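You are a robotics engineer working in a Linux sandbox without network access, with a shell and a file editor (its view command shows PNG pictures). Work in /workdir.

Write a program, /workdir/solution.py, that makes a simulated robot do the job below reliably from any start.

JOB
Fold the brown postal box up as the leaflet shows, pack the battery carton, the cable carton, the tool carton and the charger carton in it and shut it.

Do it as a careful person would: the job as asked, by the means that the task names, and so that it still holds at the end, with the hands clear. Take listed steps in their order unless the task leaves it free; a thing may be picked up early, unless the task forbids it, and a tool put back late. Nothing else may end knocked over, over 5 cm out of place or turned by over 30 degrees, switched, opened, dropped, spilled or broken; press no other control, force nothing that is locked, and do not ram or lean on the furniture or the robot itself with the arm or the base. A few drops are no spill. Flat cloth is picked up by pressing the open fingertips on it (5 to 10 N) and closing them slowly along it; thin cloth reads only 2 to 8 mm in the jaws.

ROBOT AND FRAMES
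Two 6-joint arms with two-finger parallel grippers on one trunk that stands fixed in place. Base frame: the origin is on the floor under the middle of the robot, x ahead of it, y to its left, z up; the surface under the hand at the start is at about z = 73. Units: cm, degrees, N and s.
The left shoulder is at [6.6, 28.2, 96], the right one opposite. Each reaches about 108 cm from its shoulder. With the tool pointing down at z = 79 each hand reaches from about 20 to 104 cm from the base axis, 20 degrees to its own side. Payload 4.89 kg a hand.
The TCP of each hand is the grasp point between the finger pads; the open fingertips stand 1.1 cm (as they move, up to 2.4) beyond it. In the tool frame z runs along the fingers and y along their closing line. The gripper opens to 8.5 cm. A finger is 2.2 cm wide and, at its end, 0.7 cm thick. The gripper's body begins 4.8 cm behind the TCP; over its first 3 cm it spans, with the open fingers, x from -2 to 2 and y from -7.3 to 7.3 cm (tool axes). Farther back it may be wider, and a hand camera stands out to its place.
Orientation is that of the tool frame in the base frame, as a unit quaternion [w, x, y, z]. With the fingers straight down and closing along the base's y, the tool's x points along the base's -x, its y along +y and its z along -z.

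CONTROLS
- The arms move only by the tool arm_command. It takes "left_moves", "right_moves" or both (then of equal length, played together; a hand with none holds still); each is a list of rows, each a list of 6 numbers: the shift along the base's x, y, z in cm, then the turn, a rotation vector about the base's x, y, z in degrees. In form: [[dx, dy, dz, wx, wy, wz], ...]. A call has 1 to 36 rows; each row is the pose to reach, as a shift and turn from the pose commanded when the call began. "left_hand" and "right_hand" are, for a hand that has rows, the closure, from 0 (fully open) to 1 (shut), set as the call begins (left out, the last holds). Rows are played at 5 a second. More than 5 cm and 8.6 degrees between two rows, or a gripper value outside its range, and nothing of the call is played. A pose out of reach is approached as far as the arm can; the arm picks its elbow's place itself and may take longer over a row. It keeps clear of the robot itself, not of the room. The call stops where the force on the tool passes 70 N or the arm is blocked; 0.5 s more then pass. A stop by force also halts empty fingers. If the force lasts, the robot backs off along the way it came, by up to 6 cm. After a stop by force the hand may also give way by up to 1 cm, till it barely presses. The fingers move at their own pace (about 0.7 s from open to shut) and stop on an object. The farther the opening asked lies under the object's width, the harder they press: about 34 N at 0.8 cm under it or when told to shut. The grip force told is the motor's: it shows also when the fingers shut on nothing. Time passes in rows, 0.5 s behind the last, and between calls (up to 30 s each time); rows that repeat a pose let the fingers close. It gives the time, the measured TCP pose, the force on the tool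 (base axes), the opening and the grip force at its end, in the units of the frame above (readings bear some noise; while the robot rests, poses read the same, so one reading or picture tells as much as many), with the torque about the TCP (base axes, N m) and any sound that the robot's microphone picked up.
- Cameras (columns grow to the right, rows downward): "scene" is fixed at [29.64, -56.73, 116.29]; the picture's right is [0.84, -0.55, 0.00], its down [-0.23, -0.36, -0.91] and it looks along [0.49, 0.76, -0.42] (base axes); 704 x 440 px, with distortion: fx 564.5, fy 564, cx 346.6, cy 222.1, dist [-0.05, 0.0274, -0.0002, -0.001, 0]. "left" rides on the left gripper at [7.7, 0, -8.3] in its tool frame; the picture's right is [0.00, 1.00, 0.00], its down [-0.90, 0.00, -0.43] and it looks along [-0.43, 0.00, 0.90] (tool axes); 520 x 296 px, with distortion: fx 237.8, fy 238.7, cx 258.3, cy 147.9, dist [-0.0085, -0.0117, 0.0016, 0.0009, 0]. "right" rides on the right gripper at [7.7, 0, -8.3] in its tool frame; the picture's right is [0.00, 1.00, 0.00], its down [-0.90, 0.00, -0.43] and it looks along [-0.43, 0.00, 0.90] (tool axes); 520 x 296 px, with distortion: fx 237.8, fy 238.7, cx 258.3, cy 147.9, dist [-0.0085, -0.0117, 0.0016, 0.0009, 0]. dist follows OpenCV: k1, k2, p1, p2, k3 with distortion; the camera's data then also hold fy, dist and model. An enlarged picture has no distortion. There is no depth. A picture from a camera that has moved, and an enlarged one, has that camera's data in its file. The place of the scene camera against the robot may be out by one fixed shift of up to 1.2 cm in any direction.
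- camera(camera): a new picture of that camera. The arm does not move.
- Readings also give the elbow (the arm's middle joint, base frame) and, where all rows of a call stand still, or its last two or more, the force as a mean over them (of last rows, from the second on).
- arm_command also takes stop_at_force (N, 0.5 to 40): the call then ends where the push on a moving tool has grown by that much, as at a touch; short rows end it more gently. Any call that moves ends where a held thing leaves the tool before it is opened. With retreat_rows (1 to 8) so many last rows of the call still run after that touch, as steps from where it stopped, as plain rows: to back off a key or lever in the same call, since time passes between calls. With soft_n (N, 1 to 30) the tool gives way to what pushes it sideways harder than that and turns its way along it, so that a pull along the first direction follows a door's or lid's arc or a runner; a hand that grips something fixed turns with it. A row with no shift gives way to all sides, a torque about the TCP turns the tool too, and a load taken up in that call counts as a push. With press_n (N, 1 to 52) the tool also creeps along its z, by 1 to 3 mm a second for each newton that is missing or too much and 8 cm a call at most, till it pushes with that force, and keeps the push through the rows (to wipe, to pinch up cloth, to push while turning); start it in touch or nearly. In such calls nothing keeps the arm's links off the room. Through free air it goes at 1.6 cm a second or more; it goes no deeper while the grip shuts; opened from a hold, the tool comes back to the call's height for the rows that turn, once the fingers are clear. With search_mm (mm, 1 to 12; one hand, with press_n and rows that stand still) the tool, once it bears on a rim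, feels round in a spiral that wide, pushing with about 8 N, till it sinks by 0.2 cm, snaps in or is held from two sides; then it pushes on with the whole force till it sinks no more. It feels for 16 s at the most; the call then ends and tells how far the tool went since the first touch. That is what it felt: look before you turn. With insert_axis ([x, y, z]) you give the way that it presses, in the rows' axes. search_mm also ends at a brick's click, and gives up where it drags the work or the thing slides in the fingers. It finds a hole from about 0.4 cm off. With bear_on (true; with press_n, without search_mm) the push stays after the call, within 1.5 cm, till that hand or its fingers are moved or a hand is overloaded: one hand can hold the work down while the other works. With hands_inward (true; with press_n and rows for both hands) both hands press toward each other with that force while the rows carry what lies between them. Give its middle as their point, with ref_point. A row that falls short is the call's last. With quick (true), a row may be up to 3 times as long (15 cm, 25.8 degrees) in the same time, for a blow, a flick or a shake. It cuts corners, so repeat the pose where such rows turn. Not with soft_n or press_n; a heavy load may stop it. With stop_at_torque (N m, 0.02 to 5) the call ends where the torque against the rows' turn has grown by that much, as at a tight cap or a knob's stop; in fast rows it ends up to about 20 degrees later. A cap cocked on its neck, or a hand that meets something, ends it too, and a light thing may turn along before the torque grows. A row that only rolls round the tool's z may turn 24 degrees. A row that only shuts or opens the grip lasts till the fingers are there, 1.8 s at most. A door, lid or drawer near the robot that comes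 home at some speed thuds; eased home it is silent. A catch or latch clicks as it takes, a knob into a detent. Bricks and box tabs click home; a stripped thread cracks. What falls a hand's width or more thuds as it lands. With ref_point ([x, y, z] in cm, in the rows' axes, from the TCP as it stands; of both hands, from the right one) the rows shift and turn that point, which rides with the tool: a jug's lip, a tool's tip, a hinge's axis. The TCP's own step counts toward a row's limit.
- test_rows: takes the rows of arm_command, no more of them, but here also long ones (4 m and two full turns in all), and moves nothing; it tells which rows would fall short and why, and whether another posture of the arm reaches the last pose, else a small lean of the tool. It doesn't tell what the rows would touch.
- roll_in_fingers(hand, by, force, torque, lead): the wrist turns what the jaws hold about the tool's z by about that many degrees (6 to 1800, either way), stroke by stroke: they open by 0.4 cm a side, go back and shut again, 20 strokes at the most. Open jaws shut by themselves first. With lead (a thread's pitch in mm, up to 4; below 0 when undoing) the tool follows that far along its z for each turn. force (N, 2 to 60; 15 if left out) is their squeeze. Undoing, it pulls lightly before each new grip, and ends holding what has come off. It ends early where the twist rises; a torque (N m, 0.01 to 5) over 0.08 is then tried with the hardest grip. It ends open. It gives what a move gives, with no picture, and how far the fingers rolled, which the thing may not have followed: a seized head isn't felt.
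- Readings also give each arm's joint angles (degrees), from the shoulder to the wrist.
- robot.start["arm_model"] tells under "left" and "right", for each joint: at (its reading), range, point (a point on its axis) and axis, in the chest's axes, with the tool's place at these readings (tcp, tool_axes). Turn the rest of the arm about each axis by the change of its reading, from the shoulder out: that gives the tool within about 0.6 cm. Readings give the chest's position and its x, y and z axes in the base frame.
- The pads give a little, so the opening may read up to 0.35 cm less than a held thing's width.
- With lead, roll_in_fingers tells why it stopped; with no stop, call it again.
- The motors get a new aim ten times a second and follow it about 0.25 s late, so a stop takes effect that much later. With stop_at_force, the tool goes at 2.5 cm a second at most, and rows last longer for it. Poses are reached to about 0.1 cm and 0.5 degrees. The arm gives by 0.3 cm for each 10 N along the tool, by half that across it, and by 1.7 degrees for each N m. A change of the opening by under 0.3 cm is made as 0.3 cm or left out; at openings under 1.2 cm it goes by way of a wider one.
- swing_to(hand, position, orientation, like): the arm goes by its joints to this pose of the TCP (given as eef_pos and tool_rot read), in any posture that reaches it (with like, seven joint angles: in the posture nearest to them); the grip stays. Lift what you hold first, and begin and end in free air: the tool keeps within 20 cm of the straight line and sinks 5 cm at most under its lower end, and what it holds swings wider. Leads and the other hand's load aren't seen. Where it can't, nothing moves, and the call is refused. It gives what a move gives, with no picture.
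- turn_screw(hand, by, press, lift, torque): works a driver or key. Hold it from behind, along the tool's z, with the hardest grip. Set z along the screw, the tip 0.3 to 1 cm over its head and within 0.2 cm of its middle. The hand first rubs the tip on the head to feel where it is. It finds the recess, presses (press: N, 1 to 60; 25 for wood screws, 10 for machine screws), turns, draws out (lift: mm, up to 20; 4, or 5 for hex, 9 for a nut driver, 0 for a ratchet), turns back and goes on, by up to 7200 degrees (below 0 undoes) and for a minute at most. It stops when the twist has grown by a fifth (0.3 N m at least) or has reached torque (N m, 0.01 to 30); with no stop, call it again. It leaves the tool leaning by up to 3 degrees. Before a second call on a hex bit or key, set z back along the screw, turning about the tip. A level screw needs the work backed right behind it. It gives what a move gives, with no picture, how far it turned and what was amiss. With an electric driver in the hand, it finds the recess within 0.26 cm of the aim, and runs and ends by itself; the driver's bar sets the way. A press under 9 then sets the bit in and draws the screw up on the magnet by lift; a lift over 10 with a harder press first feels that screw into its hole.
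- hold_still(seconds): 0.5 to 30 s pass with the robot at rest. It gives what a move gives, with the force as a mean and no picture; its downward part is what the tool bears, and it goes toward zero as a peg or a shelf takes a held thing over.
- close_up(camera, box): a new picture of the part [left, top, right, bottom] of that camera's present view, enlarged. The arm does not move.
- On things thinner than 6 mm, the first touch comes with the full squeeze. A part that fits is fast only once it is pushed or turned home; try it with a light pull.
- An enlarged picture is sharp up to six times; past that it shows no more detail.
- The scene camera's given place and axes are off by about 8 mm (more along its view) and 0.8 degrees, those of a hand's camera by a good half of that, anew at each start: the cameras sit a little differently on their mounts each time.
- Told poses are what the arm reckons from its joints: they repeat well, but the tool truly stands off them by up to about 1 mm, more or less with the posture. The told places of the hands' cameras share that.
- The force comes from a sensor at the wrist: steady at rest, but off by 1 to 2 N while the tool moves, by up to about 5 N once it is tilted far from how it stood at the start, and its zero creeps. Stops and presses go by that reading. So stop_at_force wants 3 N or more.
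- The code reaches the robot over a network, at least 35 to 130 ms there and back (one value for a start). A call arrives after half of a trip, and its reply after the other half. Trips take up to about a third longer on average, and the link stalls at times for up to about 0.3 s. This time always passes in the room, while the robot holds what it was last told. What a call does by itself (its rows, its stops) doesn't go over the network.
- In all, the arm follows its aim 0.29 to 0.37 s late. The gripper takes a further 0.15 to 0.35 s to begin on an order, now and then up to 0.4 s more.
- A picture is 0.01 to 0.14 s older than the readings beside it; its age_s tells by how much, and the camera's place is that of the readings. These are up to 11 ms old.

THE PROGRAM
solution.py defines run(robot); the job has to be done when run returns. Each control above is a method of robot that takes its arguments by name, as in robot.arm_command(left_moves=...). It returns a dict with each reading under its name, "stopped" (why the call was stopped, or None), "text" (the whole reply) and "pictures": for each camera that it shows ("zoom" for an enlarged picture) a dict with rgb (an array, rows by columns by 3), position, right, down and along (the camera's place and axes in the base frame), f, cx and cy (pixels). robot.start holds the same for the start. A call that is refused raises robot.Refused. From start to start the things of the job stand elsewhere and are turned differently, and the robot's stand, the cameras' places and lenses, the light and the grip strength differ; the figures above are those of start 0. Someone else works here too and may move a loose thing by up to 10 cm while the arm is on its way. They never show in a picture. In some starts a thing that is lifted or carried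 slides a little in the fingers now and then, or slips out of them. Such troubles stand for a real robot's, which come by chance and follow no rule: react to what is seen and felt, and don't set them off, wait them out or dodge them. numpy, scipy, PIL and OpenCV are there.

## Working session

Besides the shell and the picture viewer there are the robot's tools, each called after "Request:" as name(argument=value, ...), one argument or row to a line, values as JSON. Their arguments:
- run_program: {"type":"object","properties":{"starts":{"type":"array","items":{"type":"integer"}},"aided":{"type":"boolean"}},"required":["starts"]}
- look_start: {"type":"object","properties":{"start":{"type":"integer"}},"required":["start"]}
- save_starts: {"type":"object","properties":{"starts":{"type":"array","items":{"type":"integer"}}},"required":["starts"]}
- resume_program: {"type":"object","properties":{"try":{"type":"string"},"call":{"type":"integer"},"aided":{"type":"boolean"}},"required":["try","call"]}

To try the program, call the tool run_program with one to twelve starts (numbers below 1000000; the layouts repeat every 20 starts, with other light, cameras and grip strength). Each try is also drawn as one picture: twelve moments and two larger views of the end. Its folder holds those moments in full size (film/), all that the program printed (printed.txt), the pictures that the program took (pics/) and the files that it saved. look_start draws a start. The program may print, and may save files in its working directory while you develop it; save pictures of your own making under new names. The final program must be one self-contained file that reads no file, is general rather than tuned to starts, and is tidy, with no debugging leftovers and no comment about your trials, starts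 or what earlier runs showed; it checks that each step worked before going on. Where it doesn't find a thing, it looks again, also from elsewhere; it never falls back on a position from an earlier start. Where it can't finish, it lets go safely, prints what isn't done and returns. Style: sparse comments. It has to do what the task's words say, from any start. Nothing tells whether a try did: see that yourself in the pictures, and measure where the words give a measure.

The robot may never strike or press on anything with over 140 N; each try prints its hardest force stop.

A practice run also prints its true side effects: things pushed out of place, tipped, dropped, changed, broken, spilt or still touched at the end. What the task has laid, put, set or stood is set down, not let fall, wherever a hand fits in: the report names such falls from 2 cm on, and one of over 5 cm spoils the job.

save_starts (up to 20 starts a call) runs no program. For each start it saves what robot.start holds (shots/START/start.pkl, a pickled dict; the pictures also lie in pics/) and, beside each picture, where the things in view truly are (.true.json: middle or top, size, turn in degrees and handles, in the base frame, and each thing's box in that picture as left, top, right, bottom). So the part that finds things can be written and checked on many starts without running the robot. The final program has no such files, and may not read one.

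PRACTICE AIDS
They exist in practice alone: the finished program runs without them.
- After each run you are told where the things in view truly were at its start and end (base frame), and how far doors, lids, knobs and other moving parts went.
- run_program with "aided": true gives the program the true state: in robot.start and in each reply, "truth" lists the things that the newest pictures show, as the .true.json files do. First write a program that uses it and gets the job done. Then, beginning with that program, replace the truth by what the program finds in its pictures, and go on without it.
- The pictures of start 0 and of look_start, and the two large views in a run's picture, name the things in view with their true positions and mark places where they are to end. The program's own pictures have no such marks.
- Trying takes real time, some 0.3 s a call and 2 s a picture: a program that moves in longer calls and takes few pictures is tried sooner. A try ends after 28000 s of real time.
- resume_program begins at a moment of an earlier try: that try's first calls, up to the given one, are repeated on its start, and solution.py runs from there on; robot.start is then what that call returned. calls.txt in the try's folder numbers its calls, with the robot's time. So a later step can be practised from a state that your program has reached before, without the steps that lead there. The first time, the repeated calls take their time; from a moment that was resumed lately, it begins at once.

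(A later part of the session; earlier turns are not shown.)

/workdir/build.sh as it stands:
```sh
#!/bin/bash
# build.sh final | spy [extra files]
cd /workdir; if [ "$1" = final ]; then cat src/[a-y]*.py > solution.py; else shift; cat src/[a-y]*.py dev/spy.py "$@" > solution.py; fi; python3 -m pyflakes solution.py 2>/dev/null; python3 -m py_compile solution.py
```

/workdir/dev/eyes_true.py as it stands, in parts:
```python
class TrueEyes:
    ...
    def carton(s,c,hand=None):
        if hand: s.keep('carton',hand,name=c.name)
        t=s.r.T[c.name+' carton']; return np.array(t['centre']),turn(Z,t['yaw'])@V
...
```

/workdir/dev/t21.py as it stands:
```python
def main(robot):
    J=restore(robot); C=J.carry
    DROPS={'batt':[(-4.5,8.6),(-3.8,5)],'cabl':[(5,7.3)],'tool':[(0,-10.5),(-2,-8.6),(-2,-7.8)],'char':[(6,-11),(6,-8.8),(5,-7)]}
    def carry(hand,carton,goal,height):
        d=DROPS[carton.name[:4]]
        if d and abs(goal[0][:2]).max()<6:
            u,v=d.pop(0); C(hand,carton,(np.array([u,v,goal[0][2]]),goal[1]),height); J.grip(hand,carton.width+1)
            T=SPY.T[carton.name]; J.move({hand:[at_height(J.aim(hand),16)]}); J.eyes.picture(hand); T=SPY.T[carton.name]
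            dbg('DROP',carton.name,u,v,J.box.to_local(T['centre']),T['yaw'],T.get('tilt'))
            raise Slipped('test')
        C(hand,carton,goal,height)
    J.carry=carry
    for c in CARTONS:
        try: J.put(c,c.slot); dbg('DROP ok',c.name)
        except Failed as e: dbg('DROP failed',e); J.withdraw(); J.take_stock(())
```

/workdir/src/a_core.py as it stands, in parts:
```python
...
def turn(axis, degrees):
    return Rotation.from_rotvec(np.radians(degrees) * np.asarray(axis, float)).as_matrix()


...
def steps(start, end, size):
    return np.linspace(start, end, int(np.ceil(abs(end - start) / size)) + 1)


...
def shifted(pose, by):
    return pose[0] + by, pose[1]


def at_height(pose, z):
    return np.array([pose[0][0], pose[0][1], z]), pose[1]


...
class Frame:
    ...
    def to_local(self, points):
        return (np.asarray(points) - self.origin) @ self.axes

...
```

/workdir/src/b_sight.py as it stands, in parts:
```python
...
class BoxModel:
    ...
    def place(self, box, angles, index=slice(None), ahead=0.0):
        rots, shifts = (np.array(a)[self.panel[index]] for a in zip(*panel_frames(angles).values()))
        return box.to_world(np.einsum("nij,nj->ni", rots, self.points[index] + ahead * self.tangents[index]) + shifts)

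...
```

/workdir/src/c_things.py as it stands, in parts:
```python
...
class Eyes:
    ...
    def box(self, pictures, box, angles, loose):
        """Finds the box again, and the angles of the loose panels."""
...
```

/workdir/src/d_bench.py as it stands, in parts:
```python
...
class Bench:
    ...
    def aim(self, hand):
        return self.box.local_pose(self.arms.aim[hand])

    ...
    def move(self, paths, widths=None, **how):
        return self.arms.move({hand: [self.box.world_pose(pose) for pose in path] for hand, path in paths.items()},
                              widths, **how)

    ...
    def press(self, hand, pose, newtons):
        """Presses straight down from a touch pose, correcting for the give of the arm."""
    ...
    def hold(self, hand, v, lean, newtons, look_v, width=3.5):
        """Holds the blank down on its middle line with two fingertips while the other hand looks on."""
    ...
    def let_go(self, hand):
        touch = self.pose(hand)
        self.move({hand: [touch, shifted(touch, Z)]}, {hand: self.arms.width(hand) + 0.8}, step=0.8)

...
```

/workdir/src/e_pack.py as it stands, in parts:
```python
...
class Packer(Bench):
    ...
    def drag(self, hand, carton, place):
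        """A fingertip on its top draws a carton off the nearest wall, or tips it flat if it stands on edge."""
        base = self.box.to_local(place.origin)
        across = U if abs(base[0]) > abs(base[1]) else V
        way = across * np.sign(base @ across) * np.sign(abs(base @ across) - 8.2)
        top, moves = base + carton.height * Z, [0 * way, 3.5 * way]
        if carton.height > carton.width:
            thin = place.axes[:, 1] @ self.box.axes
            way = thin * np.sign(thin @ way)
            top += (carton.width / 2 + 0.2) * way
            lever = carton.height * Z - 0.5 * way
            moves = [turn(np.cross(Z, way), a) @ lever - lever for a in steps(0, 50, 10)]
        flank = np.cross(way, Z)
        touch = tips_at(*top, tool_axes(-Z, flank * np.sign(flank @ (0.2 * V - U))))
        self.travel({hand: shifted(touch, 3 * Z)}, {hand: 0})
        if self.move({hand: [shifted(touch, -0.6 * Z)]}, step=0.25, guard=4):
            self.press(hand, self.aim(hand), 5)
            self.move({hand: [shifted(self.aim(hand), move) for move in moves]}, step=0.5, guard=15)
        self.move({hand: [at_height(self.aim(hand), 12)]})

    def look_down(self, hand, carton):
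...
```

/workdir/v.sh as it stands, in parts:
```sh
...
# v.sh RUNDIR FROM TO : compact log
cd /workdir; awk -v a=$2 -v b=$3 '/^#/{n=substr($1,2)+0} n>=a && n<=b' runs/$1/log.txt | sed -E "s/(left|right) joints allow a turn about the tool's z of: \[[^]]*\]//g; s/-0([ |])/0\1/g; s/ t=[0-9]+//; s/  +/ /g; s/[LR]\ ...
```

```bash
cd /workdir && grep -E "DROP|CRASH|drag|pick.grip" runs/042_start17/log.txt | grep -v "drag.travel" | sed -E 's/stopped in row.*/STOP/; s/[LR]\(-?[01] -?[01] -?[012]\|8.5\)//g; s/ t=[0-9]+//' | cut -c1-150
```

```text
#214 put.pick.grip:  L(-0 1 1|4.8) 
DROP battery carton -4.5 8.6 [-4.41 10.13  2.7 ] -60.0 90
#225 seek.look_down.drag:  batt[55.1 -3.5 75.7 67 tilt90] L(-0 0 1|0.0)  STOP
#226 look_down.drag.press:  batt[55.0 -3.5 75.7 -18 tilt90] L(2 1 4|0.0) 
#227 seek.look_down.drag:  batt[55.5 -1.0 74.1 -103 tilt180] L(0 0 0|0.0) 
#228 seek.look_down.drag:  L(0 0 -0|0.0) 
#234 put.pick.grip:   R(-1 -0 1|4.8)
DROP battery carton -3.8 5 [-3.68  4.98  1.1 ] -88.0 180
#246 put.pick.grip: LBe=91  R(-1 -1 2|5.1)
#247 put.pick.grip: LBe=90  R(-1 -0 0|5.7)
#251 put.pick.drag:   R(-1 -0 1|0.0) STOP
#252 pick.drag.press:   R(1 -1 4|0.0)
#253 put.pick.drag:  brow[60.2 -15.0 73.1 3] batt[56.4 -10.0 74.1 -88 tilt180]  R(-2 2 6|0.0)
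#254 put.pick.drag:   R(-0 -0 -0|0.0)
#260 put.pick.grip: LBe=92  R(-0 -1 3|5.1)
#261 put.pick.grip: LBe=90  R(-0 -1 0|5.7)
#265 put.pick.drag:   R(-0 -0 1|0.0) STOP
#266 pick.drag.press:   R(-2 -1 5|0.0)
#267 put.pick.drag:  brow[60.5 -16.5 73.1 3] batt[56.6 -11.6 74.1 -88 tilt180]  R(-1 2 6|0.0)
#268 put.pick.drag:   R(-0 -1 -1|0.0)
#274 put.pick.grip: LBe=92  R(-0 -0 0|5.1)
#275 put.pick.grip: LBe=90  R(-0 -0 0|5.7)
#279 put.pick.drag:   R(0 -0 1|0.0) STOP
#280 pick.drag.press:   R(0 -2 5|0.0)
#281 put.pick.drag:  brow[62.8 -16.4 73.1 3] batt[58.9 -11.5 74.1 -89 tilt180]  R(-3 -1 6|0.0)
#282 put.pick.drag:   R(-1 -0 -0|0.0)
DROP ok battery carton
#294 put.pick.grip:  L(0 1 1|4.2) 
DROP cable carton 5 7.3 [4.86 7.34 1.3 ] -89.0 0
#307 put.pick.grip: RBe=84 cabl[64.5 -5.6 74.3 -88]  R(-0 -1 1|4.5)
#308 put.pick.grip:   R(-1 -1 0|5.1)
#312 put.pick.drag:   R(-1 -0 1|0.0) STOP
#313 pick.drag.press:   R(1 -0 4|0.0)
#314 put.pick.drag: RBe=86 brow[62.9 -18.2 73.1 3] batt[59.0 -13.3 74.1 -89 tilt180] cabl[64.6 -7.5 74.3 -88 tilt1]  R(0 3 6|0.0)
#315 put.pick.drag: RBe=87  R(-1 -0 0|0.0)
#321 put.pick.grip: LBe=89 RBe=82 cabl[64.7 -7.3 74.3 -87]  R(-0 0 1|4.5)
#322 put.pick.grip:   R(-1 0 0|5.1)
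#326 put.pick.drag: RBe=83  R(-0 -0 1|0.0) STOP
#327 pick.drag.press:   R(1 -0 4|0.0)
#328 put.pick.drag: RBe=84 brow[62.9 -19.8 73.1 1] batt[59.2 -14.8 74.1 -90 tilt180] cabl[64.9 -9.1 74.3 -89 tilt1]  R(-2 2 6|0.0)
#329 put.pick.drag:   R(-0 -0 0|0.0)
#335 put.pick.grip: RBe=82 cabl[65.0 -9.0 74.3 -87]  R(0 -1 2|4.2)
DROP ok cable carton
#350 put.pick.grip:   R(0 -0 1|3.4)
DROP tool carton 0 -10.5 [  0.08 -10.49   0.9 ] -89.0 0
#366 put.pick.drag:   R(0 -0 1|0.0) STOP
#367 pick.drag.press:   R(2 -0 5|0.0)
#368 put.pick.drag:  tool[63.3 -33.4 73.9 -85]  R(-0 2 6|0.0)
#369 put.pick.drag:   R(-0 -0 0|0.0)
#375 put.pick.grip:   R(-0 -0 1|3.4)
DROP tool carton -2 -8.6 [ -1.51 -14.35   0.9 ] 91.0 180
#387 put.pick.grip:   R(-0 -0 1|3.4)
#399 put.pick.drag:   R(0 0 1|0.0) STOP
#400 pick.drag.press:   R(0 2 5|0.0)
#401 put.pick.drag:  tool[62.0 -34.8 73.9 87 tilt180]  R(-0 2 4|0.0)
#402 put.pick.drag:   R(-0 -0 0|0.0)
#408 put.pick.grip:   R(0 -0 1|3.4)
DROP ok tool carton
#423 put.pick.grip:   R(0 -0 1|4.4)
DROP charger carton 6 -11 [  5.86 -11.12   1.2 ] 94.0 0
#439 put.pick.drag:   R(-0 0 1|0.0) STOP
#440 pick.drag.press:   R(0 -1 4|0.0)
#441 put.pick.drag:  char[69.1 -33.8 74.2 94]  R(-0 2 6|0.0)
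#442 put.pick.drag:   R(-0 -0 -0|0.0)
#448 put.pick.grip:   R(-0 -0 1|4.4)
DROP charger carton 6 -8.8 [  6.12 -13.22   1.2 ] -89.0 180
#460 put.pick.grip:  char[69.4 -32.6 74.2 -88 tilt180]  R(-0 -0 1|4.4)
#472 put.pick.drag:   R(-1 0 1|0.0) STOP
#473 pick.drag.press:   R(1 -1 5|0.0)
#474 put.pick.drag:  char[69.4 -35.7 74.2 -92 tilt180]  R(1 2 6|0.0)
#475 put.pick.drag:   R(-0 0 -0|0.0)
#481 put.pick.grip:   R(-0 -0 1|4.4)
DROP ok charger carton
```

```bash
cd /workdir && python3 - <<'E'
p='src/e_pack.py'; s=open(p).read()
s=s.replace("top, moves = base + carton.height * Z, [0 * way, 3.5 * way]","top, moves = base + carton.height * Z, [-0.1 * Z, 3.5 * way - 0.1 * Z]")
s=s.replace("""            moves = [turn(np.cross(Z, way), a) @ lever - lever for a in steps(0, 50, 10)]""","""            moves = [turn(np.cross(Z, way), a) @ lever - lever - 0.25 * Z for a in (0, *steps(0, 50, 10))]""")
s=s.replace("""            self.press(hand, self.aim(hand), 5)
""","")
open(p,'w').write(s)
p='dev/t21.py'; s=open(p).read()
s=s.replace("{'batt':[(-4.5,8.6),(-3.8,5)],'cabl':[(5,7.3)],'tool':[(0,-10.5),(-2,-8.6),(-2,-7.8)],'char':[(6,-11),(6,-8.8),(5,-7)]}","{'batt':[(-4.5,8.6),(-3.8,5)],'cabl':[(5,7.3)],'tool':[(-2,-7.8),(-2,-7)],'char':[(6,-8.8),(5,-7)]}")
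open(p,'w').write(s)
E
./build.sh spy dev/res.py dev/t21.py
```

```text
(no output)
```

Request:
resume_program(
  try="039_start17",
  call=208,
  aided=true,
)

```text
start 17: the program ran to its end; ended at 1006 s after 276 calls; force stops 0; side effects: none; picture: runs/043_start17/film.png
truly, at the start (base frame, cm): brown postal box middle [63.1, -13.4, 73.1], turned -4.0 degrees; battery carton middle [51.3, 31.3, 73.8], turned 71.0 degrees; brown postal box inside top [63.1, -13.2, 73.3], turned -4.0 degrees; cable carton middle [65.5, 30.4, 74.0], turned 18.0 degrees; tool carton middle [65.3, -46.3, 73.9], turned -164.0 degrees; charger carton middle [81.2, -35.0, 74.2], turned 138.0 degrees; brown postal box inner wall middle [61.9, -29.5, 73.1], turned to 0.0 degrees (shut 90.0, open 0.0); brown postal box wall top middle [62.1, -26.7, 73.1], turned to -0.0 degrees (shut 90.0, open 0.0); brown postal box front wall middle [62.3, -24.0, 73.1], turned to -0.0 degrees (shut 90.0, open 0.0); brown postal box right front ear middle [73.4, -24.9, 73.1], turned to -0.0 degrees (shut 90.0, open 0.0); brown postal box left lid wing middle [54.5, 8.4, 73.1], turned to 0.0 degrees (shut 90.0, open 0.0); brown postal box lid flap middle [65.2, 16.9, 73.1], turned to 0.0 degrees (shut 90.0, open 0.0); brown postal box lid middle [64.5, 7.3, 73.1], turned to 0.0 degrees (shut 90.0, open 0.0); brown postal box left front ear middle [51.2, -23.3, 73.1], turned to -0.0 degrees (shut 90.0, open 0.0); new screen middle [62.5, -59.5, 74.0], turned -90.0 degrees; red pressure pad middle [71.5, -59.5, 74.3], turned -90.0 degrees
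truly, at the end (base frame, cm): brown postal box middle [62.5, -14.9, 73.1], turned 4.0 degrees; battery carton middle [58.4, -10.0, 74.1], turned -87.0 degrees; brown postal box inside top [62.5, -14.7, 73.3], turned 4.0 degrees; cable carton middle [66.7, -10.9, 74.3], turned 94.0 degrees; tool carton middle [60.9, -19.0, 74.2], turned 95.0 degrees; charger carton middle [68.0, -20.0, 76.5], turned -41.0 degrees; brown postal box wall top middle [63.1, -22.7, 78.0], turned to 93.0 degrees (shut 90.0, open 0.0); brown postal box front wall middle [63.1, -23.1, 75.6], turned to 89.4 degrees (shut 90.0, open 0.0); brown postal box inner wall middle [63.1, -22.4, 75.6], turned to 86.2 degrees (shut 90.0, open 0.0); brown postal box right side middle [71.2, -14.3, 75.6], turned to 89.5 degrees (shut 90.0, open 0.0)
truly, parts that move: brown postal box inner wall turns from 90 (shut) to 0 (open) degrees: 0 at the start, 0 to 86.2 on the way, 86.2 at the end; brown postal box wall top turns from 90 (shut) to 0 (open) degrees: -0 at the start, -0 to 93.2 on the way, 93 at the end; brown postal box front wall turns from 90 (shut) to 0 (open) degrees: -0 at the start, -0 to 89.5 on the way, 89.4 at the end; brown postal box right front ear turns from 90 (shut) to 0 (open) degrees: -0 at the start, -0 to 89.6 on the way, 89.6 at the end; brown postal box left lid wing turns from 90 (shut) to 0 (open) degrees: 0 at the start, 0 to 0 on the way, 0 at the end; brown postal box lid flap turns from 90 (shut) to 0 (open) degrees: 0 at the start, 0 to 0 on the way, 0 at the end; brown postal box lid turns from 90 (shut) to 0 (open) degrees: 0 at the start, -0.2 to 0 on the way, -0 at the end; brown postal box left front ear turns from 90 (shut) to 0 (open) degrees: -0 at the start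, -0 to 89.6 on the way, 89.6 at the end
```

```bash
cd /workdir && grep -E "DROP|CRASH|drag|pick.grip" runs/043_start17/log.txt | grep -v "drag.travel" | sed -E 's/stopped in row.*/STOP/; s/[LR]\(-?[01] -?[01] -?[012]\|8.5\)//g; s/ t=[0-9]+//' | cut -c1-150
```

```text
#214 put.pick.grip:  L(0 1 1|4.8) 
DROP battery carton -4.5 8.6 [-3.82 13.7   1.1 ] -95.0 180
#227 put.pick.grip:  L(0 0 1|4.8) 
DROP battery carton -3.8 5 [-3.58  4.88  1.1 ] -88.0 180
#239 put.pick.grip: LBe=91  R(0 -0 0|5.1)
#240 put.pick.grip: LBe=90  R(-0 -0 0|5.7)
#244 put.pick.drag:   R(-0 -0 1|0.0) STOP
#245 put.pick.drag:  brow[60.3 -14.3 73.1 3] batt[56.3 -9.4 74.3 -88 tilt177]  R(0 0 3|0.0)
#246 put.pick.drag:  batt[56.3 -9.4 74.1 -88 tilt180]  R(-0 -0 -1|0.0)
#252 put.pick.grip: LBe=91  R(-1 -0 1|5.1)
#253 put.pick.grip: LBe=90  R(-1 -0 0|5.7)
#257 put.pick.drag:   R(-0 -0 0|0.0) STOP
#258 put.pick.drag:  brow[60.5 -15.4 73.1 4] batt[56.5 -10.5 74.1 -87 tilt180]  R(-0 1 3|0.0)
#259 put.pick.drag:   R(-1 -0 -0|0.0)
#265 put.pick.grip: LBe=91  R(-0 -0 0|5.1)
#266 put.pick.grip: LBe=90  R(-0 -0 1|5.7)
#270 put.pick.drag:   R(0 -0 0|0.0) STOP
#271 put.pick.drag:  brow[62.4 -15.2 73.1 4] batt[58.3 -10.3 74.1 -87 tilt180]  R(-2 -0 4|0.0)
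#272 put.pick.drag:   R(-1 -0 -0|0.0)
DROP ok battery carton
#284 put.pick.grip:  L(0 1 1|4.2) 
DROP cable carton 5 7.3 [4.77 9.45 2.4 ] 96.0 90
#295 seek.look_down.drag:  cabl[64.3 -3.8 75.4 -86 tilt87] L(0 1 1|0.0)  STOP
#296 seek.look_down.drag:  brow[62.3 -15.4 73.1 4] batt[58.2 -10.5 74.1 -87 tilt180] cabl[64.1 -1.8 74.3 94 tilt180] L(0 0 0|0.0) 
#297 seek.look_down.drag:  L(0 1 -1|0.0) 
#303 put.pick.grip:   R(-0 -1 1|4.2)
DROP ok cable carton
#318 put.pick.grip:   R(-1 -0 0|3.4)
DROP tool carton -2 -7.8 [-1.99 -6.45  2.  ] 102.0 90
#329 seek.look_down.drag:  tool[60.9 -22.0 75.0 -86 tilt89]  R(0 0 1|0.0)
#330 seek.look_down.drag:  tool[60.9 -22.0 75.0 99 tilt90]  R(-0 -0 -0|0.0)
#334 seek.look_down.drag:   R(-0 -0 1|0.0) STOP
#335 seek.look_down.drag:   R(-0 -0 1|0.0)
#336 seek.look_down.drag:   R(0 -1 -0|0.0)
#340 seek.look_down.drag:  tool[60.9 -22.0 75.0 101 tilt90]  R(0 -0 1|0.0) STOP
#341 seek.look_down.drag:  tool[60.8 -20.3 74.2 93 tilt180]  R(0 -1 0|0.0)
#342 seek.look_down.drag:   R(-0 -0 0|0.0)
#354 put.pick.drag:   R(-0 -0 0|0.0) STOP
#355 put.pick.drag:  tool[60.8 -20.1 74.2 93 tilt180]  R(-0 -0 0|0.0)
#356 put.pick.drag:   R(-0 -0 -0|0.0)
#365 put.pick.drag:   R(-0 0 1|0.0) STOP
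#366 put.pick.drag: RBe=86 brow[62.4 -15.3 73.1 4] batt[58.3 -10.3 74.1 -87 tilt180] cabl[66.6 -11.3 74.3 94 tilt180] tool[60.9 -19.6 74.2 93 tilt180]
#367 put.pick.drag:   R(0 -0 0|0.0)
#376 put.pick.drag:   R(0 -0 1|0.0) STOP
#377 put.pick.drag: LBe=89 brow[62.5 -15.1 73.1 4] tool[60.9 -19.4 74.2 93 tilt180]  R(-0 -0 1|0.0)
#378 put.pick.drag:   R(-0 0 0|0.0)
#387 put.pick.drag:   R(-1 0 1|0.0) STOP
#388 put.pick.drag:  brow[62.5 -14.9 73.1 4] batt[58.4 -10.0 74.1 -87 tilt180] cabl[66.7 -10.9 74.3 94 tilt180] tool[61.0 -19.1 74.2 94 tilt180]  R(-0
#389 put.pick.drag:   R(0 -1 0|0.0)
DROP ok tool carton
#397 put.pick.grip:   R(-0 -0 1|4.4)
DROP charger carton 6 -8.8 [ 5.91 -9.43  2.2 ] 93.0 90
#408 seek.look_down.drag:  char[68.9 -24.2 75.2 -76 tilt90]  R(-0 -0 1|0.0) STOP
#409 seek.look_down.drag:  char[69.1 -25.9 74.2 -88 tilt180]  R(-0 -0 0|0.0)
#410 seek.look_down.drag:   R(-0 -1 0|0.0)
#419 put.pick.drag:   R(0 -0 1|0.0) STOP
#420 put.pick.drag:  char[69.4 -28.3 74.2 -88 tilt180]  R(0 2 3|0.0)
#421 put.pick.drag:   R(-0 -0 -0|0.0)
#427 put.pick.grip:   R(-0 -0 1|4.4)
DROP charger carton 5 -7 [ 5.43 -5.09  3.4 ] 2.0 90
#437 seek.look_down.drag:   R(-0 -0 1|0.0) STOP
#438 seek.look_down.drag:  char[68.0 -19.5 76.4 8 tilt90]  R(0 0 0|0.0)
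#439 seek.look_down.drag:   R(-0 -0 0|0.0)
#443 seek.look_down.drag:   R(0 -0 0|0.0) STOP
#444 seek.look_down.drag:   R(-0 -1 1|0.0)
#445 seek.look_down.drag:   R(0 -0 0|0.0)
#449 seek.look_down.drag:  char[67.9 -19.6 76.4 4 tilt91]  R(-0 -0 1|0.0) STOP
#450 seek.look_down.drag:  char[67.9 -19.3 76.4 10 tilt90]  R(-0 -0 1|0.0)
#451 seek.look_down.drag:   R(0 -0 0|0.0)
#458 seek.look_down.drag:  char[67.9 -19.3 76.4 4 tilt92]  R(0 0 1|0.0) STOP
#459 seek.look_down.drag:  char[68.0 -20.0 76.5 -41 tilt113]  R(0 0 1|0.0)
#460 seek.look_down.drag:   R(-0 0 -0|0.0)
DROP failed the charger carton is not in sight
```

```bash
cd /workdir && grep -n "self.hold(" src/*.py; python3 - <<'E'
p='src/e_pack.py'; s=open(p).read()
s=s.replace("""        base = self.box.to_local(place.origin)
        across = U if""","""        inside = abs(self.box.to_local(place.origin)).max() < 8.2
        if inside:
            hand = self.front
            self.hold(self.rear, 22, 30, 18, 3)
        base = self.box.to_local(place.origin)
        across = U if""")
s=s.replace("way = across * np.sign(base @ across) * np.sign(abs(base @ across) - 8.2)","way = across * np.sign(base @ across) * (-1 if inside else 1)")
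s=s.replace("top, moves = base + carton.height * Z, [-0.1 * Z, 3.5 * way - 0.1 * Z]","top, moves = base + carton.height * Z, [(2.0 if inside else 3.5) * way]")
s=s.replace("""            moves = [turn(np.cross(Z, way), a) @ lever - lever - 0.25 * Z for a in (0, *steps(0, 50, 10))]""","""            moves = [turn(np.cross(Z, way), a) @ lever - lever for a in steps(0, 50, 10)]""")
s=s.replace("""            self.move({hand: [shifted(self.aim(hand), move) for move in moves]}, step=0.5, guard=15)
        self.move({hand: [at_height(self.aim(hand), 12)]})
""","""            self.press(hand, self.aim(hand), 5)
            self.move({hand: [shifted(self.aim(hand), move) for move in moves]}, step=0.5, guard=15)
        self.move({hand: [at_height(self.aim(hand), 12)]})
        if inside:
            self.let_go(self.rear)
""")
open(p,'w').write(s)
E
./build.sh spy dev/res.py dev/t21.py
```

```text
src/f_fold.py:140:        self.hold(self.other(hand), -3.5 * away, 35, 45, 9 * away)
src/f_fold.py:171:            self.hold(self.rear, 3.5, 35, 35, -10)
src/f_fold.py:174:            self.hold(self.front, -10.5, 25, 25, 10, width=6)
src/f_fold.py:232:        self.hold(self.rear, 1.5, 30, 35, -13)
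src/g_lid.py:58:        self.hold(self.front, 16.5, 25, 45, 29)
src/g_lid.py:64:        self.hold(self.front, 21, 20, 45, 34)
```

Request:
resume_program(
  try="039_start17",
  call=208,
  aided=true,
)

```text
start 17: the program ran to its end; ended at 1100 s after 314 calls; force stops 0; side effects: kit tools was dropped, not set down; picture: runs/044_start17/film.png
truly, at the start (base frame, cm): brown postal box middle [63.1, -13.4, 73.1], turned -4.0 degrees; battery carton middle [51.3, 31.3, 73.8], turned 71.0 degrees; brown postal box inside top [63.1, -13.2, 73.3], turned -4.0 degrees; cable carton middle [65.5, 30.4, 74.0], turned 18.0 degrees; tool carton middle [65.3, -46.3, 73.9], turned -164.0 degrees; charger carton middle [81.2, -35.0, 74.2], turned 138.0 degrees; brown postal box inner wall middle [61.9, -29.5, 73.1], turned to 0.0 degrees (shut 90.0, open 0.0); brown postal box wall top middle [62.1, -26.7, 73.1], turned to -0.0 degrees (shut 90.0, open 0.0); brown postal box front wall middle [62.3, -24.0, 73.1], turned to -0.0 degrees (shut 90.0, open 0.0); brown postal box right front ear middle [73.4, -24.9, 73.1], turned to -0.0 degrees (shut 90.0, open 0.0); brown postal box left lid wing middle [54.5, 8.4, 73.1], turned to 0.0 degrees (shut 90.0, open 0.0); brown postal box lid flap middle [65.2, 16.9, 73.1], turned to 0.0 degrees (shut 90.0, open 0.0); brown postal box lid middle [64.5, 7.3, 73.1], turned to 0.0 degrees (shut 90.0, open 0.0); brown postal box left front ear middle [51.2, -23.3, 73.1], turned to -0.0 degrees (shut 90.0, open 0.0); new screen middle [62.5, -59.5, 74.0], turned -90.0 degrees; red pressure pad middle [71.5, -59.5, 74.3], turned -90.0 degrees
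truly, at the end (base frame, cm): brown postal box middle [60.6, -13.6, 73.1], turned 5.0 degrees; battery carton middle [56.5, -10.5, 74.1], turned -84.0 degrees; brown postal box inside top [60.6, -13.5, 73.3], turned 5.0 degrees; cable carton middle [64.6, -9.7, 74.3], turned 95.0 degrees; tool carton middle [58.1, -15.8, 74.2], turned 92.0 degrees; charger carton middle [65.8, -15.7, 74.5], turned 96.0 degrees; brown postal box wall top middle [61.4, -21.4, 78.0], turned to 92.8 degrees (shut 90.0, open 0.0); brown postal box right side middle [69.2, -12.8, 75.6], turned to 91.2 degrees (shut 90.0, open 0.0); brown postal box inner wall middle [61.3, -21.1, 75.6], turned to 86.4 degrees (shut 90.0, open 0.0); brown postal box front wall middle [61.4, -21.8, 75.6], turned to 89.4 degrees (shut 90.0, open 0.0); brown postal box right back ear middle [65.7, -4.9, 75.5], turned to 82.0 degrees (shut 90.0, open 0.0); brown postal box left side middle [52.1, -14.4, 75.6], turned to 91.4 degrees (shut 90.0, open 0.0); brown postal box left back ear middle [54.1, -6.2, 75.5], turned to 85.8 degrees (shut 90.0, open 0.0); brown postal box back wall middle [59.6, -3.0, 73.1], turned to 0.0 degrees (shut 90.0, open 0.0); brown postal box lid flap middle [57.8, 16.6, 73.2], turned to 0.1 degrees (shut 90.0, open 0.0); postal box leaflet middle [88.1, -2.5, 86.3], turned -86.0 degrees
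truly, parts that move: brown postal box inner wall turns from 90 (shut) to 0 (open) degrees: 0 at the start, 0 to 86.4 on the way, 86.4 at the end; brown postal box wall top turns from 90 (shut) to 0 (open) degrees: -0 at the start, -0 to 93.2 on the way, 92.8 at the end; brown postal box front wall turns from 90 (shut) to 0 (open) degrees: -0 at the start, -0 to 89.4 on the way, 89.4 at the end; brown postal box right front ear turns from 90 (shut) to 0 (open) degrees: -0 at the start, -0 to -0 on the way, -0 at the end; brown postal box left lid wing turns from 90 (shut) to 0 (open) degrees: 0 at the start, 0 to 0.1 on the way, 0.1 at the end; brown postal box lid flap turns from 90 (shut) to 0 (open) degrees: 0 at the start, 0 to 0.1 on the way, 0.1 at the end; brown postal box lid turns from 90 (shut) to 0 (open) degrees: 0 at the start, -0.2 to 0.1 on the way, -0 at the end; brown postal box left front ear turns from 90 (shut) to 0 (open) degrees: -0 at the start, -0 to 89.6 on the way, 89.6 at the end
```

```bash
cd /workdir && grep -E "DROP|CRASH|drag|pick.grip" runs/044_start17/log.txt | grep -vE "drag.travel|FIT|drag.hold|let_go" | sed -E 's/stopped in row.*/STOP/; s/[LR]\(-?[01] -?[01] -?[012]\|8.5\)//g; s/ t=[0-9]+//' | cut -c1-150
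```

```text
#214 put.pick.grip:  L(0 1 1|4.8) 
DROP battery carton -4.5 8.6 [-4.32  9.92  2.7 ] -85.0 90
#225 seek.look_down.drag:  batt[55.2 -3.7 75.7 23 tilt90] L(0 1 1|0.0)  STOP
#226 look_down.drag.press:  batt[55.2 -3.7 75.7 55 tilt90] L(2 1 4|0.0) 
#227 seek.look_down.drag:  batt[55.6 -1.1 74.1 -98 tilt180] L(0 0 0|0.0) 
#228 seek.look_down.drag:  L(0 0 -0|0.0) 
#234 put.pick.grip:   R(-0 -0 1|4.8)
DROP battery carton -3.8 5 [-3.68  4.98  1.1 ] -86.0 180
#246 put.pick.grip:  brow[60.1 -13.8 73.1 4]  R(-1 -1 4|5.1)
#247 put.pick.grip:   R(-0 -0 0|5.7)
#259 put.pick.drag:  L(2 1 2|3.4) R(-0 -0 0|0.0) STOP
#260 pick.drag.press:  L(2 1 2|3.4) R(1 -2 5|0.0)
#261 put.pick.drag:  batt[56.2 -10.4 74.1 -85 tilt180] L(2 1 2|3.4) R(-1 3 6|0.0)
#262 put.pick.drag:  L(2 2 2|3.4) R(-0 -0 -1|0.0)
#281 put.pick.drag:  L(2 1 1|3.4) R(-1 -0 1|0.0) STOP
#282 pick.drag.press:  L(3 1 1|3.4) R(-2 -1 6|0.0)
#283 put.pick.drag:  brow[60.4 -13.7 73.1 5] batt[57.1 -10.4 74.1 -84 tilt180] L(2 1 2|3.4) R(-4 -1 7|0.0)
#284 put.pick.drag:  L(2 2 2|3.4) R(-0 -1 -1|0.0)
#291 put.pick.grip:  batt[57.0 -10.2 74.1 -85 tilt180] L(0 2 0|4.2) R(-0 -1 1|4.8)
DROP ok battery carton
#310 put.pick.grip:  L(0 1 1|4.2) 
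DROP cable carton 5 7.3 [5.06 6.26 2.4 ] -79.0 90
#328 seek.look_down.drag:  cabl[64.8 -7.0 75.4 -78 tilt90] L(1 0 1|3.5) R(0 -1 1|0.0) STOP
#329 look_down.drag.press:  cabl[64.8 -7.0 75.4 78 tilt91] L(2 1 1|3.5) R(1 -0 4|0.0)
#330 seek.look_down.drag:  cabl[64.4 -8.8 74.3 78 tilt180] L(2 1 1|3.5) R(0 -0 0|0.0)
#331 seek.look_down.drag:  L(1 1 1|3.5) R(-0 -0 -0|0.0)
#349 put.pick.drag:  L(2 1 1|3.5) R(-0 0 1|0.0) STOP
#350 pick.drag.press:  L(2 1 2|3.5) R(-1 -0 5|0.0)
#351 put.pick.drag:  cabl[64.6 -10.6 74.3 77 tilt180] L(2 1 2|3.5) R(-1 2 3|0.0)
#352 put.pick.drag:  L(2 1 1|3.5) R(-0 0 -0|0.0)
#359 put.pick.grip:  cabl[64.6 -10.4 74.3 77 tilt180] L(-0 1 -0|4.3) R(-0 -0 1|4.2)
DROP ok cable carton
#374 put.pick.grip:  L(-0 1 -0|4.3) R(0 0 0|3.4)
DROP tool carton -2 -7.8 [-2.11 -3.83  1.2 ] 95.0 180
#397 put.pick.drag:  L(1 0 1|3.5) R(-0 -0 0|0.0) STOP
#398 pick.drag.press:  L(2 0 1|3.5) R(-1 -0 5|0.0)
#399 put.pick.drag:  tool[58.4 -15.8 74.2 92 tilt180] L(2 1 1|3.5) R(1 -3 5|0.0)
#400 put.pick.drag:  L(1 1 1|3.5) R(-0 -0 1|0.0)
#417 put.pick.drag:  L(2 1 2|3.5) R(0 -0 1|0.0) STOP
#418 pick.drag.press:  L(2 1 1|3.5) R(-1 -1 5|0.0)
#419 put.pick.drag:  L(1 1 -0|3.5) R(1 -0 3|0.0) STOP
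#420 put.pick.drag:  L(1 1 -0|3.5) R(-0 -0 0|0.0)
#439 put.pick.drag:  L(1 1 2|3.5) R(-0 -0 2|0.0) STOP
#440 pick.drag.press:  L(2 1 2|3.5) R(-1 -1 6|0.0)
#441 put.pick.drag:  brow[60.6 -13.6 73.1 5] L(1 1 -0|3.5) R(1 0 3|0.0) STOP
#442 put.pick.drag:  L(1 0 -0|3.5) R(-0 -0 -0|0.0)
#460 put.pick.drag:  L(2 1 2|3.5) R(-0 -0 1|0.0) STOP
#461 pick.drag.press:  L(2 1 2|3.4) R(-1 -0 6|0.0)
#462 put.pick.drag:  cabl[64.6 -9.7 74.3 95 tilt180] tool[58.1 -15.8 74.2 92 tilt180] L(1 1 -0|3.5) R(1 -0 3|0.0) STOP
#463 put.pick.drag:  L(1 1 -0|3.5) R(-0 0 -0|0.0)
DROP ok tool carton
#473 put.pick.grip:  char[81.2 -34.8 74.2 138] L(-0 1 0|4.3) R(0 -0 1|4.4)
DROP charger carton 6 -8.8 [  5.86 -13.2    1.2 ] -83.0 180
#486 put.pick.grip:  L(-0 1 0|4.3) R(-0 -0 1|4.4)
DROP charger carton 5 -7 [ 5.02 -5.58  2.5 ] 94.0 90
#503 seek.look_down.drag:  char[66.3 -18.5 75.5 116 tilt90] L(2 0 1|3.5) R(-0 -0 1|0.0) STOP
#504 look_down.drag.press:  char[66.3 -18.5 75.5 66 tilt90] L(2 1 1|3.4) R(-1 -0 5|0.0)
#505 seek.look_down.drag:  char[66.0 -16.5 74.5 96] L(2 0 1|3.5) R(0 -0 1|0.0)
#506 seek.look_down.drag:  L(2 1 1|3.5) R(-0 -0 -0|0.0)
#513 put.pick.grip:  char[66.0 -16.3 74.5 96] L(-0 1 -1|4.3) R(-0 -0 1|4.4)
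DROP ok charger carton
```

```bash
cd /workdir && python3 - <<'E'
p='src/e_pack.py'; s=open(p).read()
s=s.replace("top, moves = base + carton.height * Z, [(2.0 if inside else 3.5) * way]","top, moves = base + carton.height * Z, [(carton.slot - base) * [1, 1, 0] if inside else 3.5 * way]")
open(p,'w').write(s)
E
./build.sh spy; cat src/f_fold.py
```

```text
SIDE, WING, FLAP, FRONT, LID_LENGTH = 4.87, 4.06, 4.05, 10.32, 15.4
UPRIGHT = {"near side": 90, "far side": 90}
ROLLED = ["front wall", "wall top", "inner wall"]
FINGER_ROOM = {"near side": rectangle(-17.5, 0, -7.5, 5), "far side": rectangle(0, 17.5, -8, 8),
               "ears": rectangle(-13.5, 13.5, -13.5, 13.5), "front wall": rectangle(-2.5, 2.5, -22.5, 0)}
SIDE_GRIP = tips_at(-8.67, -2.5, 2.5, leaning(-V, 33, -V))


def with_children(name):
    return [name] + [child for child, panel in PANELS.items() if panel.parent == name]


def way_between(start, goal, count):
    return [Frame(*(start.origin + t * (goal.origin - start.origin))[:2], start.yaw + t * (goal.yaw - start.yaw), start.side)
            for t in np.linspace(0, 1, count + 1)[1:]]


def edge_pose(crease, point, axes):
    """Pose with the leading lower edge of the shut fingertips at a point."""
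    lead = np.sign(axes[:, 0] @ crease.inward) * 1.1
    return point - axes @ [lead, 0, fingertip_reach(0)], axes


def push_pose(crease, length, offset, axes, angle, drop=1.0):
    """The flank of the shut fingers on a panel's outside, their tips `drop` past its edge."""
    normal = crease.normal(angle)
    if axes[:, 2] @ normal < 0:
        point = crease.outside(angle, length) + drop * axes[:, 2]
    else:
        point = crease.outside(angle, length - drop) - 0.7 * abs(axes[:, 1] @ normal) * normal
    return edge_pose(crease, point + offset, axes)


class Folder(Packer):
    """Steps 2 to 6 of the leaflet: the tray."""

    def pry(self, hand, name, length, offset, camera_side, newtons, angle, curl=0.0):
        """Lifts a flat panel by pressing on its cut edge and following the arc, which narrows by `curl`."""
        crease, axes, holder = Crease(name), tool_axes(-Z, camera_side), self.other(hand)
        holding = self.aim(holder)
        braced = shifted(holding, 0.5 * newtons * GIVE * crease.out)

        def at(a, inward):
            return edge_pose(crease, crease.outside(a, length - inward) + offset - 0.1 * Z, axes)

        self.travel({hand: shifted(at(0, -0.6), 3.2 * Z)}, {hand: 0})
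        self.sink(hand, shifted(at(0, -0.6), 0.6 * Z))
        overlap = 0.7 * newtons * GIVE
        approach = [shifted(at(0, -0.4), 0.25 * Z), shifted(at(0, -0.1), 0.25 * Z), at(0, -0.1), at(0, -0.1)]
        self.move({hand: approach + [at(0, overlap)], holder: [holding] * 4 + [braced]}, step=0.7, rest=1)
        for _ in range(3):
            missing = newtons - self.force(hand) @ crease.out
            if -0.2 * newtons < missing < 0.08 * newtons:
                break
            overlap += 0.9 * GIVE * missing
            self.move({hand: [at(0, overlap)]}, rest=1)
        self.move({hand: [at(a, overlap * min(1, 1.6 - a / 50) + curl * a / angle) for a in steps(0, angle, 5)]}, rest=2)
        lifted = self.force(hand) @ crease.out > 0.14 * newtons
        self.move({hand: [at(0.7 * angle, 0.2 * overlap), at(0.45 * angle, -0.1), at(0.3 * angle, -0.8)],
                   holder: [holding]}, step=0.8)
        return lifted

    def bend(self, hand, name, length, offset, camera_side, angle, dwell):
        """Pushes a lifted panel over; the longer the dwell, the less it springs back."""
        crease = Crease(name)
        axes = leaning(crease.out, 15, camera_side)
        arc = [push_pose(crease, length, offset, axes, a) for a in steps(21, angle, 9)]
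        start = shifted(arc[0], 0.8 * crease.out)
        if self.aim(hand)[0][2] > CLEAR:
            self.travel({hand: start}, {hand: 0})
        self.move({hand: [start] + arc}, step=2.5, rest=dwell)
        self.move({hand: [push_pose(crease, length, offset, axes, a) for a in steps(angle, 0.4 * angle, 16)]})

    def raise_panel(self, hand, name, length, pry_v, bend_v, angle, dwell, wanted):
        """Pries a panel up and bends it until it rests at the wanted angle or more."""
        crease = Crease(name)
        camera_side = -U if crease.out[0] else crease.out
        look_v = self.aim(self.other(hand))[0][1] + 13 * self.end(hand)[1]
        for attempt in range(4):
            standing = self.angles.get(name, 0)
            if standing >= wanted:
                return
            if standing > 0.7 * wanted:
                angle = min(angle + 1.3 * (wanted - standing) + 4, 172)
            if standing > 0.7 * wanted or self.pry(hand, name, length, pry_v * V, camera_side, 19 + attempt, 54):
                self.bend(hand, name, length, bend_v * V, camera_side, angle, dwell)
            self.look(hand, look_v, with_children(name), 4 * crease.out[0] - 1)
        if self.angles[name] < wanted:
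            raise Failed(f"the {name} does not stay up")

    def take_side(self):
        """The front hand pinches the near side wall."""
        self.travel({self.front: shifted(SIDE_GRIP, 4 * Z), self.rear: self.aside(self.rear)}, {self.front: 2.6}, 11)
        self.look(self.rear, 14)
        self.step_aside(self.rear)
        self.move({self.front: [shifted(SIDE_GRIP, 3.5 * Z)]})
        self.sink(self.front, SIDE_GRIP)
        if not 0.12 < self.grip(self.front, 0) < 0.7:
            raise Failed("the side wall is not between the fingers")

    def leave_side(self):
        self.grip(self.front, 2.4)
        self.move({self.front: [shifted(SIDE_GRIP, -5 * SIDE_GRIP[1][:, 2])]})

    def slide_to(self, goal):
        """Slides the box to the goal frame by its near side wall."""
        if apart(self.box, goal, PANELS["lid"].outline) < 1:
            return
        self.take_side()
        self.arms.move({self.front: [frame.world_pose(SIDE_GRIP) for frame in way_between(self.box, goal, 10)]}, step=1.2)
        self.box = goal
        self.leave_side()

    def square_to_leaflet(self, y):
        """A box frame within reach that leaves room for a hand in front of the leaflet."""
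        gap = np.clip(self.leaflet.origin[0] - 66, 19, 24)
        return Frame(*self.leaflet.to_world([-gap, y - self.leaflet.to_world(-gap * U)[1], 0])[:2],
                     self.leaflet.yaw, self.box.side)

    def pull_clear(self):
        """Makes room for a hand between the blank and the leaflet, by a way that passes the cartons."""
        lying = [panel.outline for name, panel in PANELS.items() if name not in with_children("near side")]
        needed = [outline for name, outline in FINGER_ROOM.items() if name != "near side"]
        middle = self.box.to_world(7 * V)[1] - 7 * self.box.side

        def merit(shift):
            way = way_between(self.box, self.square_to_leaflet(middle + shift), 5)
            gaps = [min(self.room(carton, way, lying), self.room(carton, way[-1:], needed)) for carton in self.places]
            return sum(2 + min(gap, 1.5) ** 0.5 for gap in gaps if gap >= 0.1) - 0.05 * abs(shift)

        goal = self.square_to_leaflet(middle + max(steps(-5, 5, 0.5), key=merit))
        self.make_room(lying, way_between(self.box, goal, 5))
        self.slide_to(goal)

    def raise_side(self, hand, name):
        away = self.end(hand)[1]
        self.make_room([FINGER_ROOM[name]])
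        self.hold(self.other(hand), -3.5 * away, 35, 45, 9 * away)
        self.raise_panel(hand, name, SIDE, -2.5 * away, 5.5 * away, 152, 45, 78)
        self.let_go(self.other(hand))

    def raise_sides(self):
        if self.angles.get("near side", 0) < 78:
            self.raise_side(self.front, "near side")
        self.pull_clear()
        self.raise_side(self.nearer_hand(self.box.to_world(17 * U)), "far side")

    def fold_ear(self, hand, name, angle):
        crease = Crease(name, UPRIGHT)

        def at(a):
            normal, facing = crease.normal(a), crease.normal(np.clip(a, 0, 125))
            axes = leaning(-normal, 12, -crease.up[0] * facing)
            corners = tip_corners() @ axes.T
            middle = corners.mean(0)
            return crease.outside(a, 4.0) + 0.85 * Z - middle - ((corners - middle) @ normal).max() * normal, axes

        self.travel({hand: at(-30)}, {hand: 0})
        self.move({hand: [at(a) for a in steps(-22, angle, 8)]}, rest=15)
        self.move({hand: [at(a) for a in steps(angle, 78, 8)]})

    def fold_ears(self, end):
        names = [f"near {end} ear", f"far {end} ear"]
        if self.leaflet.clearance(self.box.to_world(FINGER_ROOM["ears"])).min() < 2:
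            self.pull_clear()
        self.make_room([FINGER_ROOM["ears"]])
        if end == "front":
            hand = self.front
            self.hold(self.rear, 3.5, 35, 35, -10)
        else:
            hand = self.rear
            self.hold(self.front, -10.5, 25, 25, 10, width=6)
        for attempt in range(3):
            for name in names:
                if self.angles.get(name, 0) < 60:
                    self.fold_ear(hand, name, 159 + 3 * attempt)
                    self.angles[name] = 90
            self.look(hand, 10 * self.end(hand)[1], [*UPRIGHT, *names])
            if min(self.angles[name] for name in names) >= 60:
                return self.let_go(self.other(hand))
        raise Failed(f"the {end} ears do not stay in")

    def roll_front(self):
        """Front wall up, its top over the ears, the inner wall down behind them."""
        hand, crease = self.front, Crease("front wall")

        def inner_tip(v, z, width):
            return tips_at(0, v - width / 2, z, DOWN, width)

        if self.angles.get("front wall", 0) < 25:
            if not any(self.pry(hand, "front wall", FRONT, 0 * U, -V, newtons, 42, 0.25) for newtons in (11, 12, 13, 14)):
                raise Failed("the front wall does not lift")
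        arc = [push_pose(crease, FRONT - 0.15, 0 * U, leaning(-V, 12, -V), a, 0.5 + a / 45) for a in steps(7, 90, 7)]
        self.move({hand: [shifted(arc[0], -V)] + arc}, {hand: 0}, step=2.5, rest=15)
        start = crease.outside(35, 8.8)
        self.move({hand: arc[-1:3:-2] + [inner_tip(start[1] - 3.5, start[2], 0)]})
        self.move({hand: [inner_tip(p[1] - 1.6, p[2], 0) for p in (crease.outside(a, 8.8) for a in steps(45, 90, 9))]})
        self.move({hand: [inner_tip(-8.86 + 4.0 * sin(a) - 0.15 * cos(a), 5.06 + 4.0 * cos(a) + 0.3 * sin(a), 0)
                          for a in steps(10, 90, 20)]}, step=0.5)
        for width in (1.5, 3.0, 4.6):
            self.move({hand: [inner_tip(-4.6, 5.36, width)]}, {hand: width}, step=0.4)
        for a, width in ((15, 4.6), (35, 4.0), (50, 3.3), (65, 2.5)):
            self.move({hand: [inner_tip(-7.46 + 3.3 * cos(a) + 0.15 * sin(a), 5.06 - 3.3 * sin(a) + 0.15 * cos(a), width)]},
                      {hand: width}, step=0.6)
        self.angles.update(dict.fromkeys([*UPRIGHT, *ROLLED], 90))

    def pinch_front(self, rocks):
        """Pinches the double wall shut. The tabs drag on the bottom; rocking it lets them slip to their slots."""
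        hand = self.front
        if self.aim(hand)[0][2] > 7:
            self.travel({hand: tips_at(0, -7.5, 6, DOWN, 3.2)}, {hand: 3.2})
            self.sink(hand, tips_at(0, -7.3, 3.5, DOWN, 3.2))
        self.move({hand: [tips_at(0, -7.0, 0.7, DOWN, 2.6)]}, step=0.5)
        self.move({hand: [tips_at(0, -7.4, 0.7, DOWN, 2)]}, {hand: 0}, step=0.15)
        for done in range(1, 6):
            width = self.arms.width(hand)
            v = -8.51 + width / 2
            self.move({hand: [tips_at(0, v, 0.9, leaning(-V, 10), width)]}, step=0.3)
            self.move({hand: [tips_at(0, v, 0.7, DOWN, width)]}, step=0.3)
            if done >= rocks and self.arms.width(hand) < 1.1:
                self.move({hand: [tips_at(0, -7.8, 1.2, DOWN, 3)]}, {hand: 3}, rest=3)
                return
        raise Failed("the inner wall does not close")

    def close_front(self):
        hand, seat = self.front, tips_at(0, -7.3, 5.3, DOWN)
        rolled = self.angles.get("front wall", 0) > 80
        if not rolled:
            self.make_room([FINGER_ROOM["front wall"]])
        self.hold(self.rear, 1.5, 30, 35, -13)
        if not rolled:
            self.roll_front()
        for rocks in (1, 2, 2):
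            self.pinch_front(rocks)
            self.move({hand: [shifted(seat, 1.5 * Z)]})
            self.travel({hand: shifted(seat, 0.7 * Z)}, {hand: 0})
            self.press(hand, seat, 23)
            self.move({hand: [self.aim(hand)]}, rest=20)
            self.let_go(hand)
            if self.arms.clicks >= 2:
                return self.let_go(self.rear)
        raise Failed("the tabs do not click into their slots")
```

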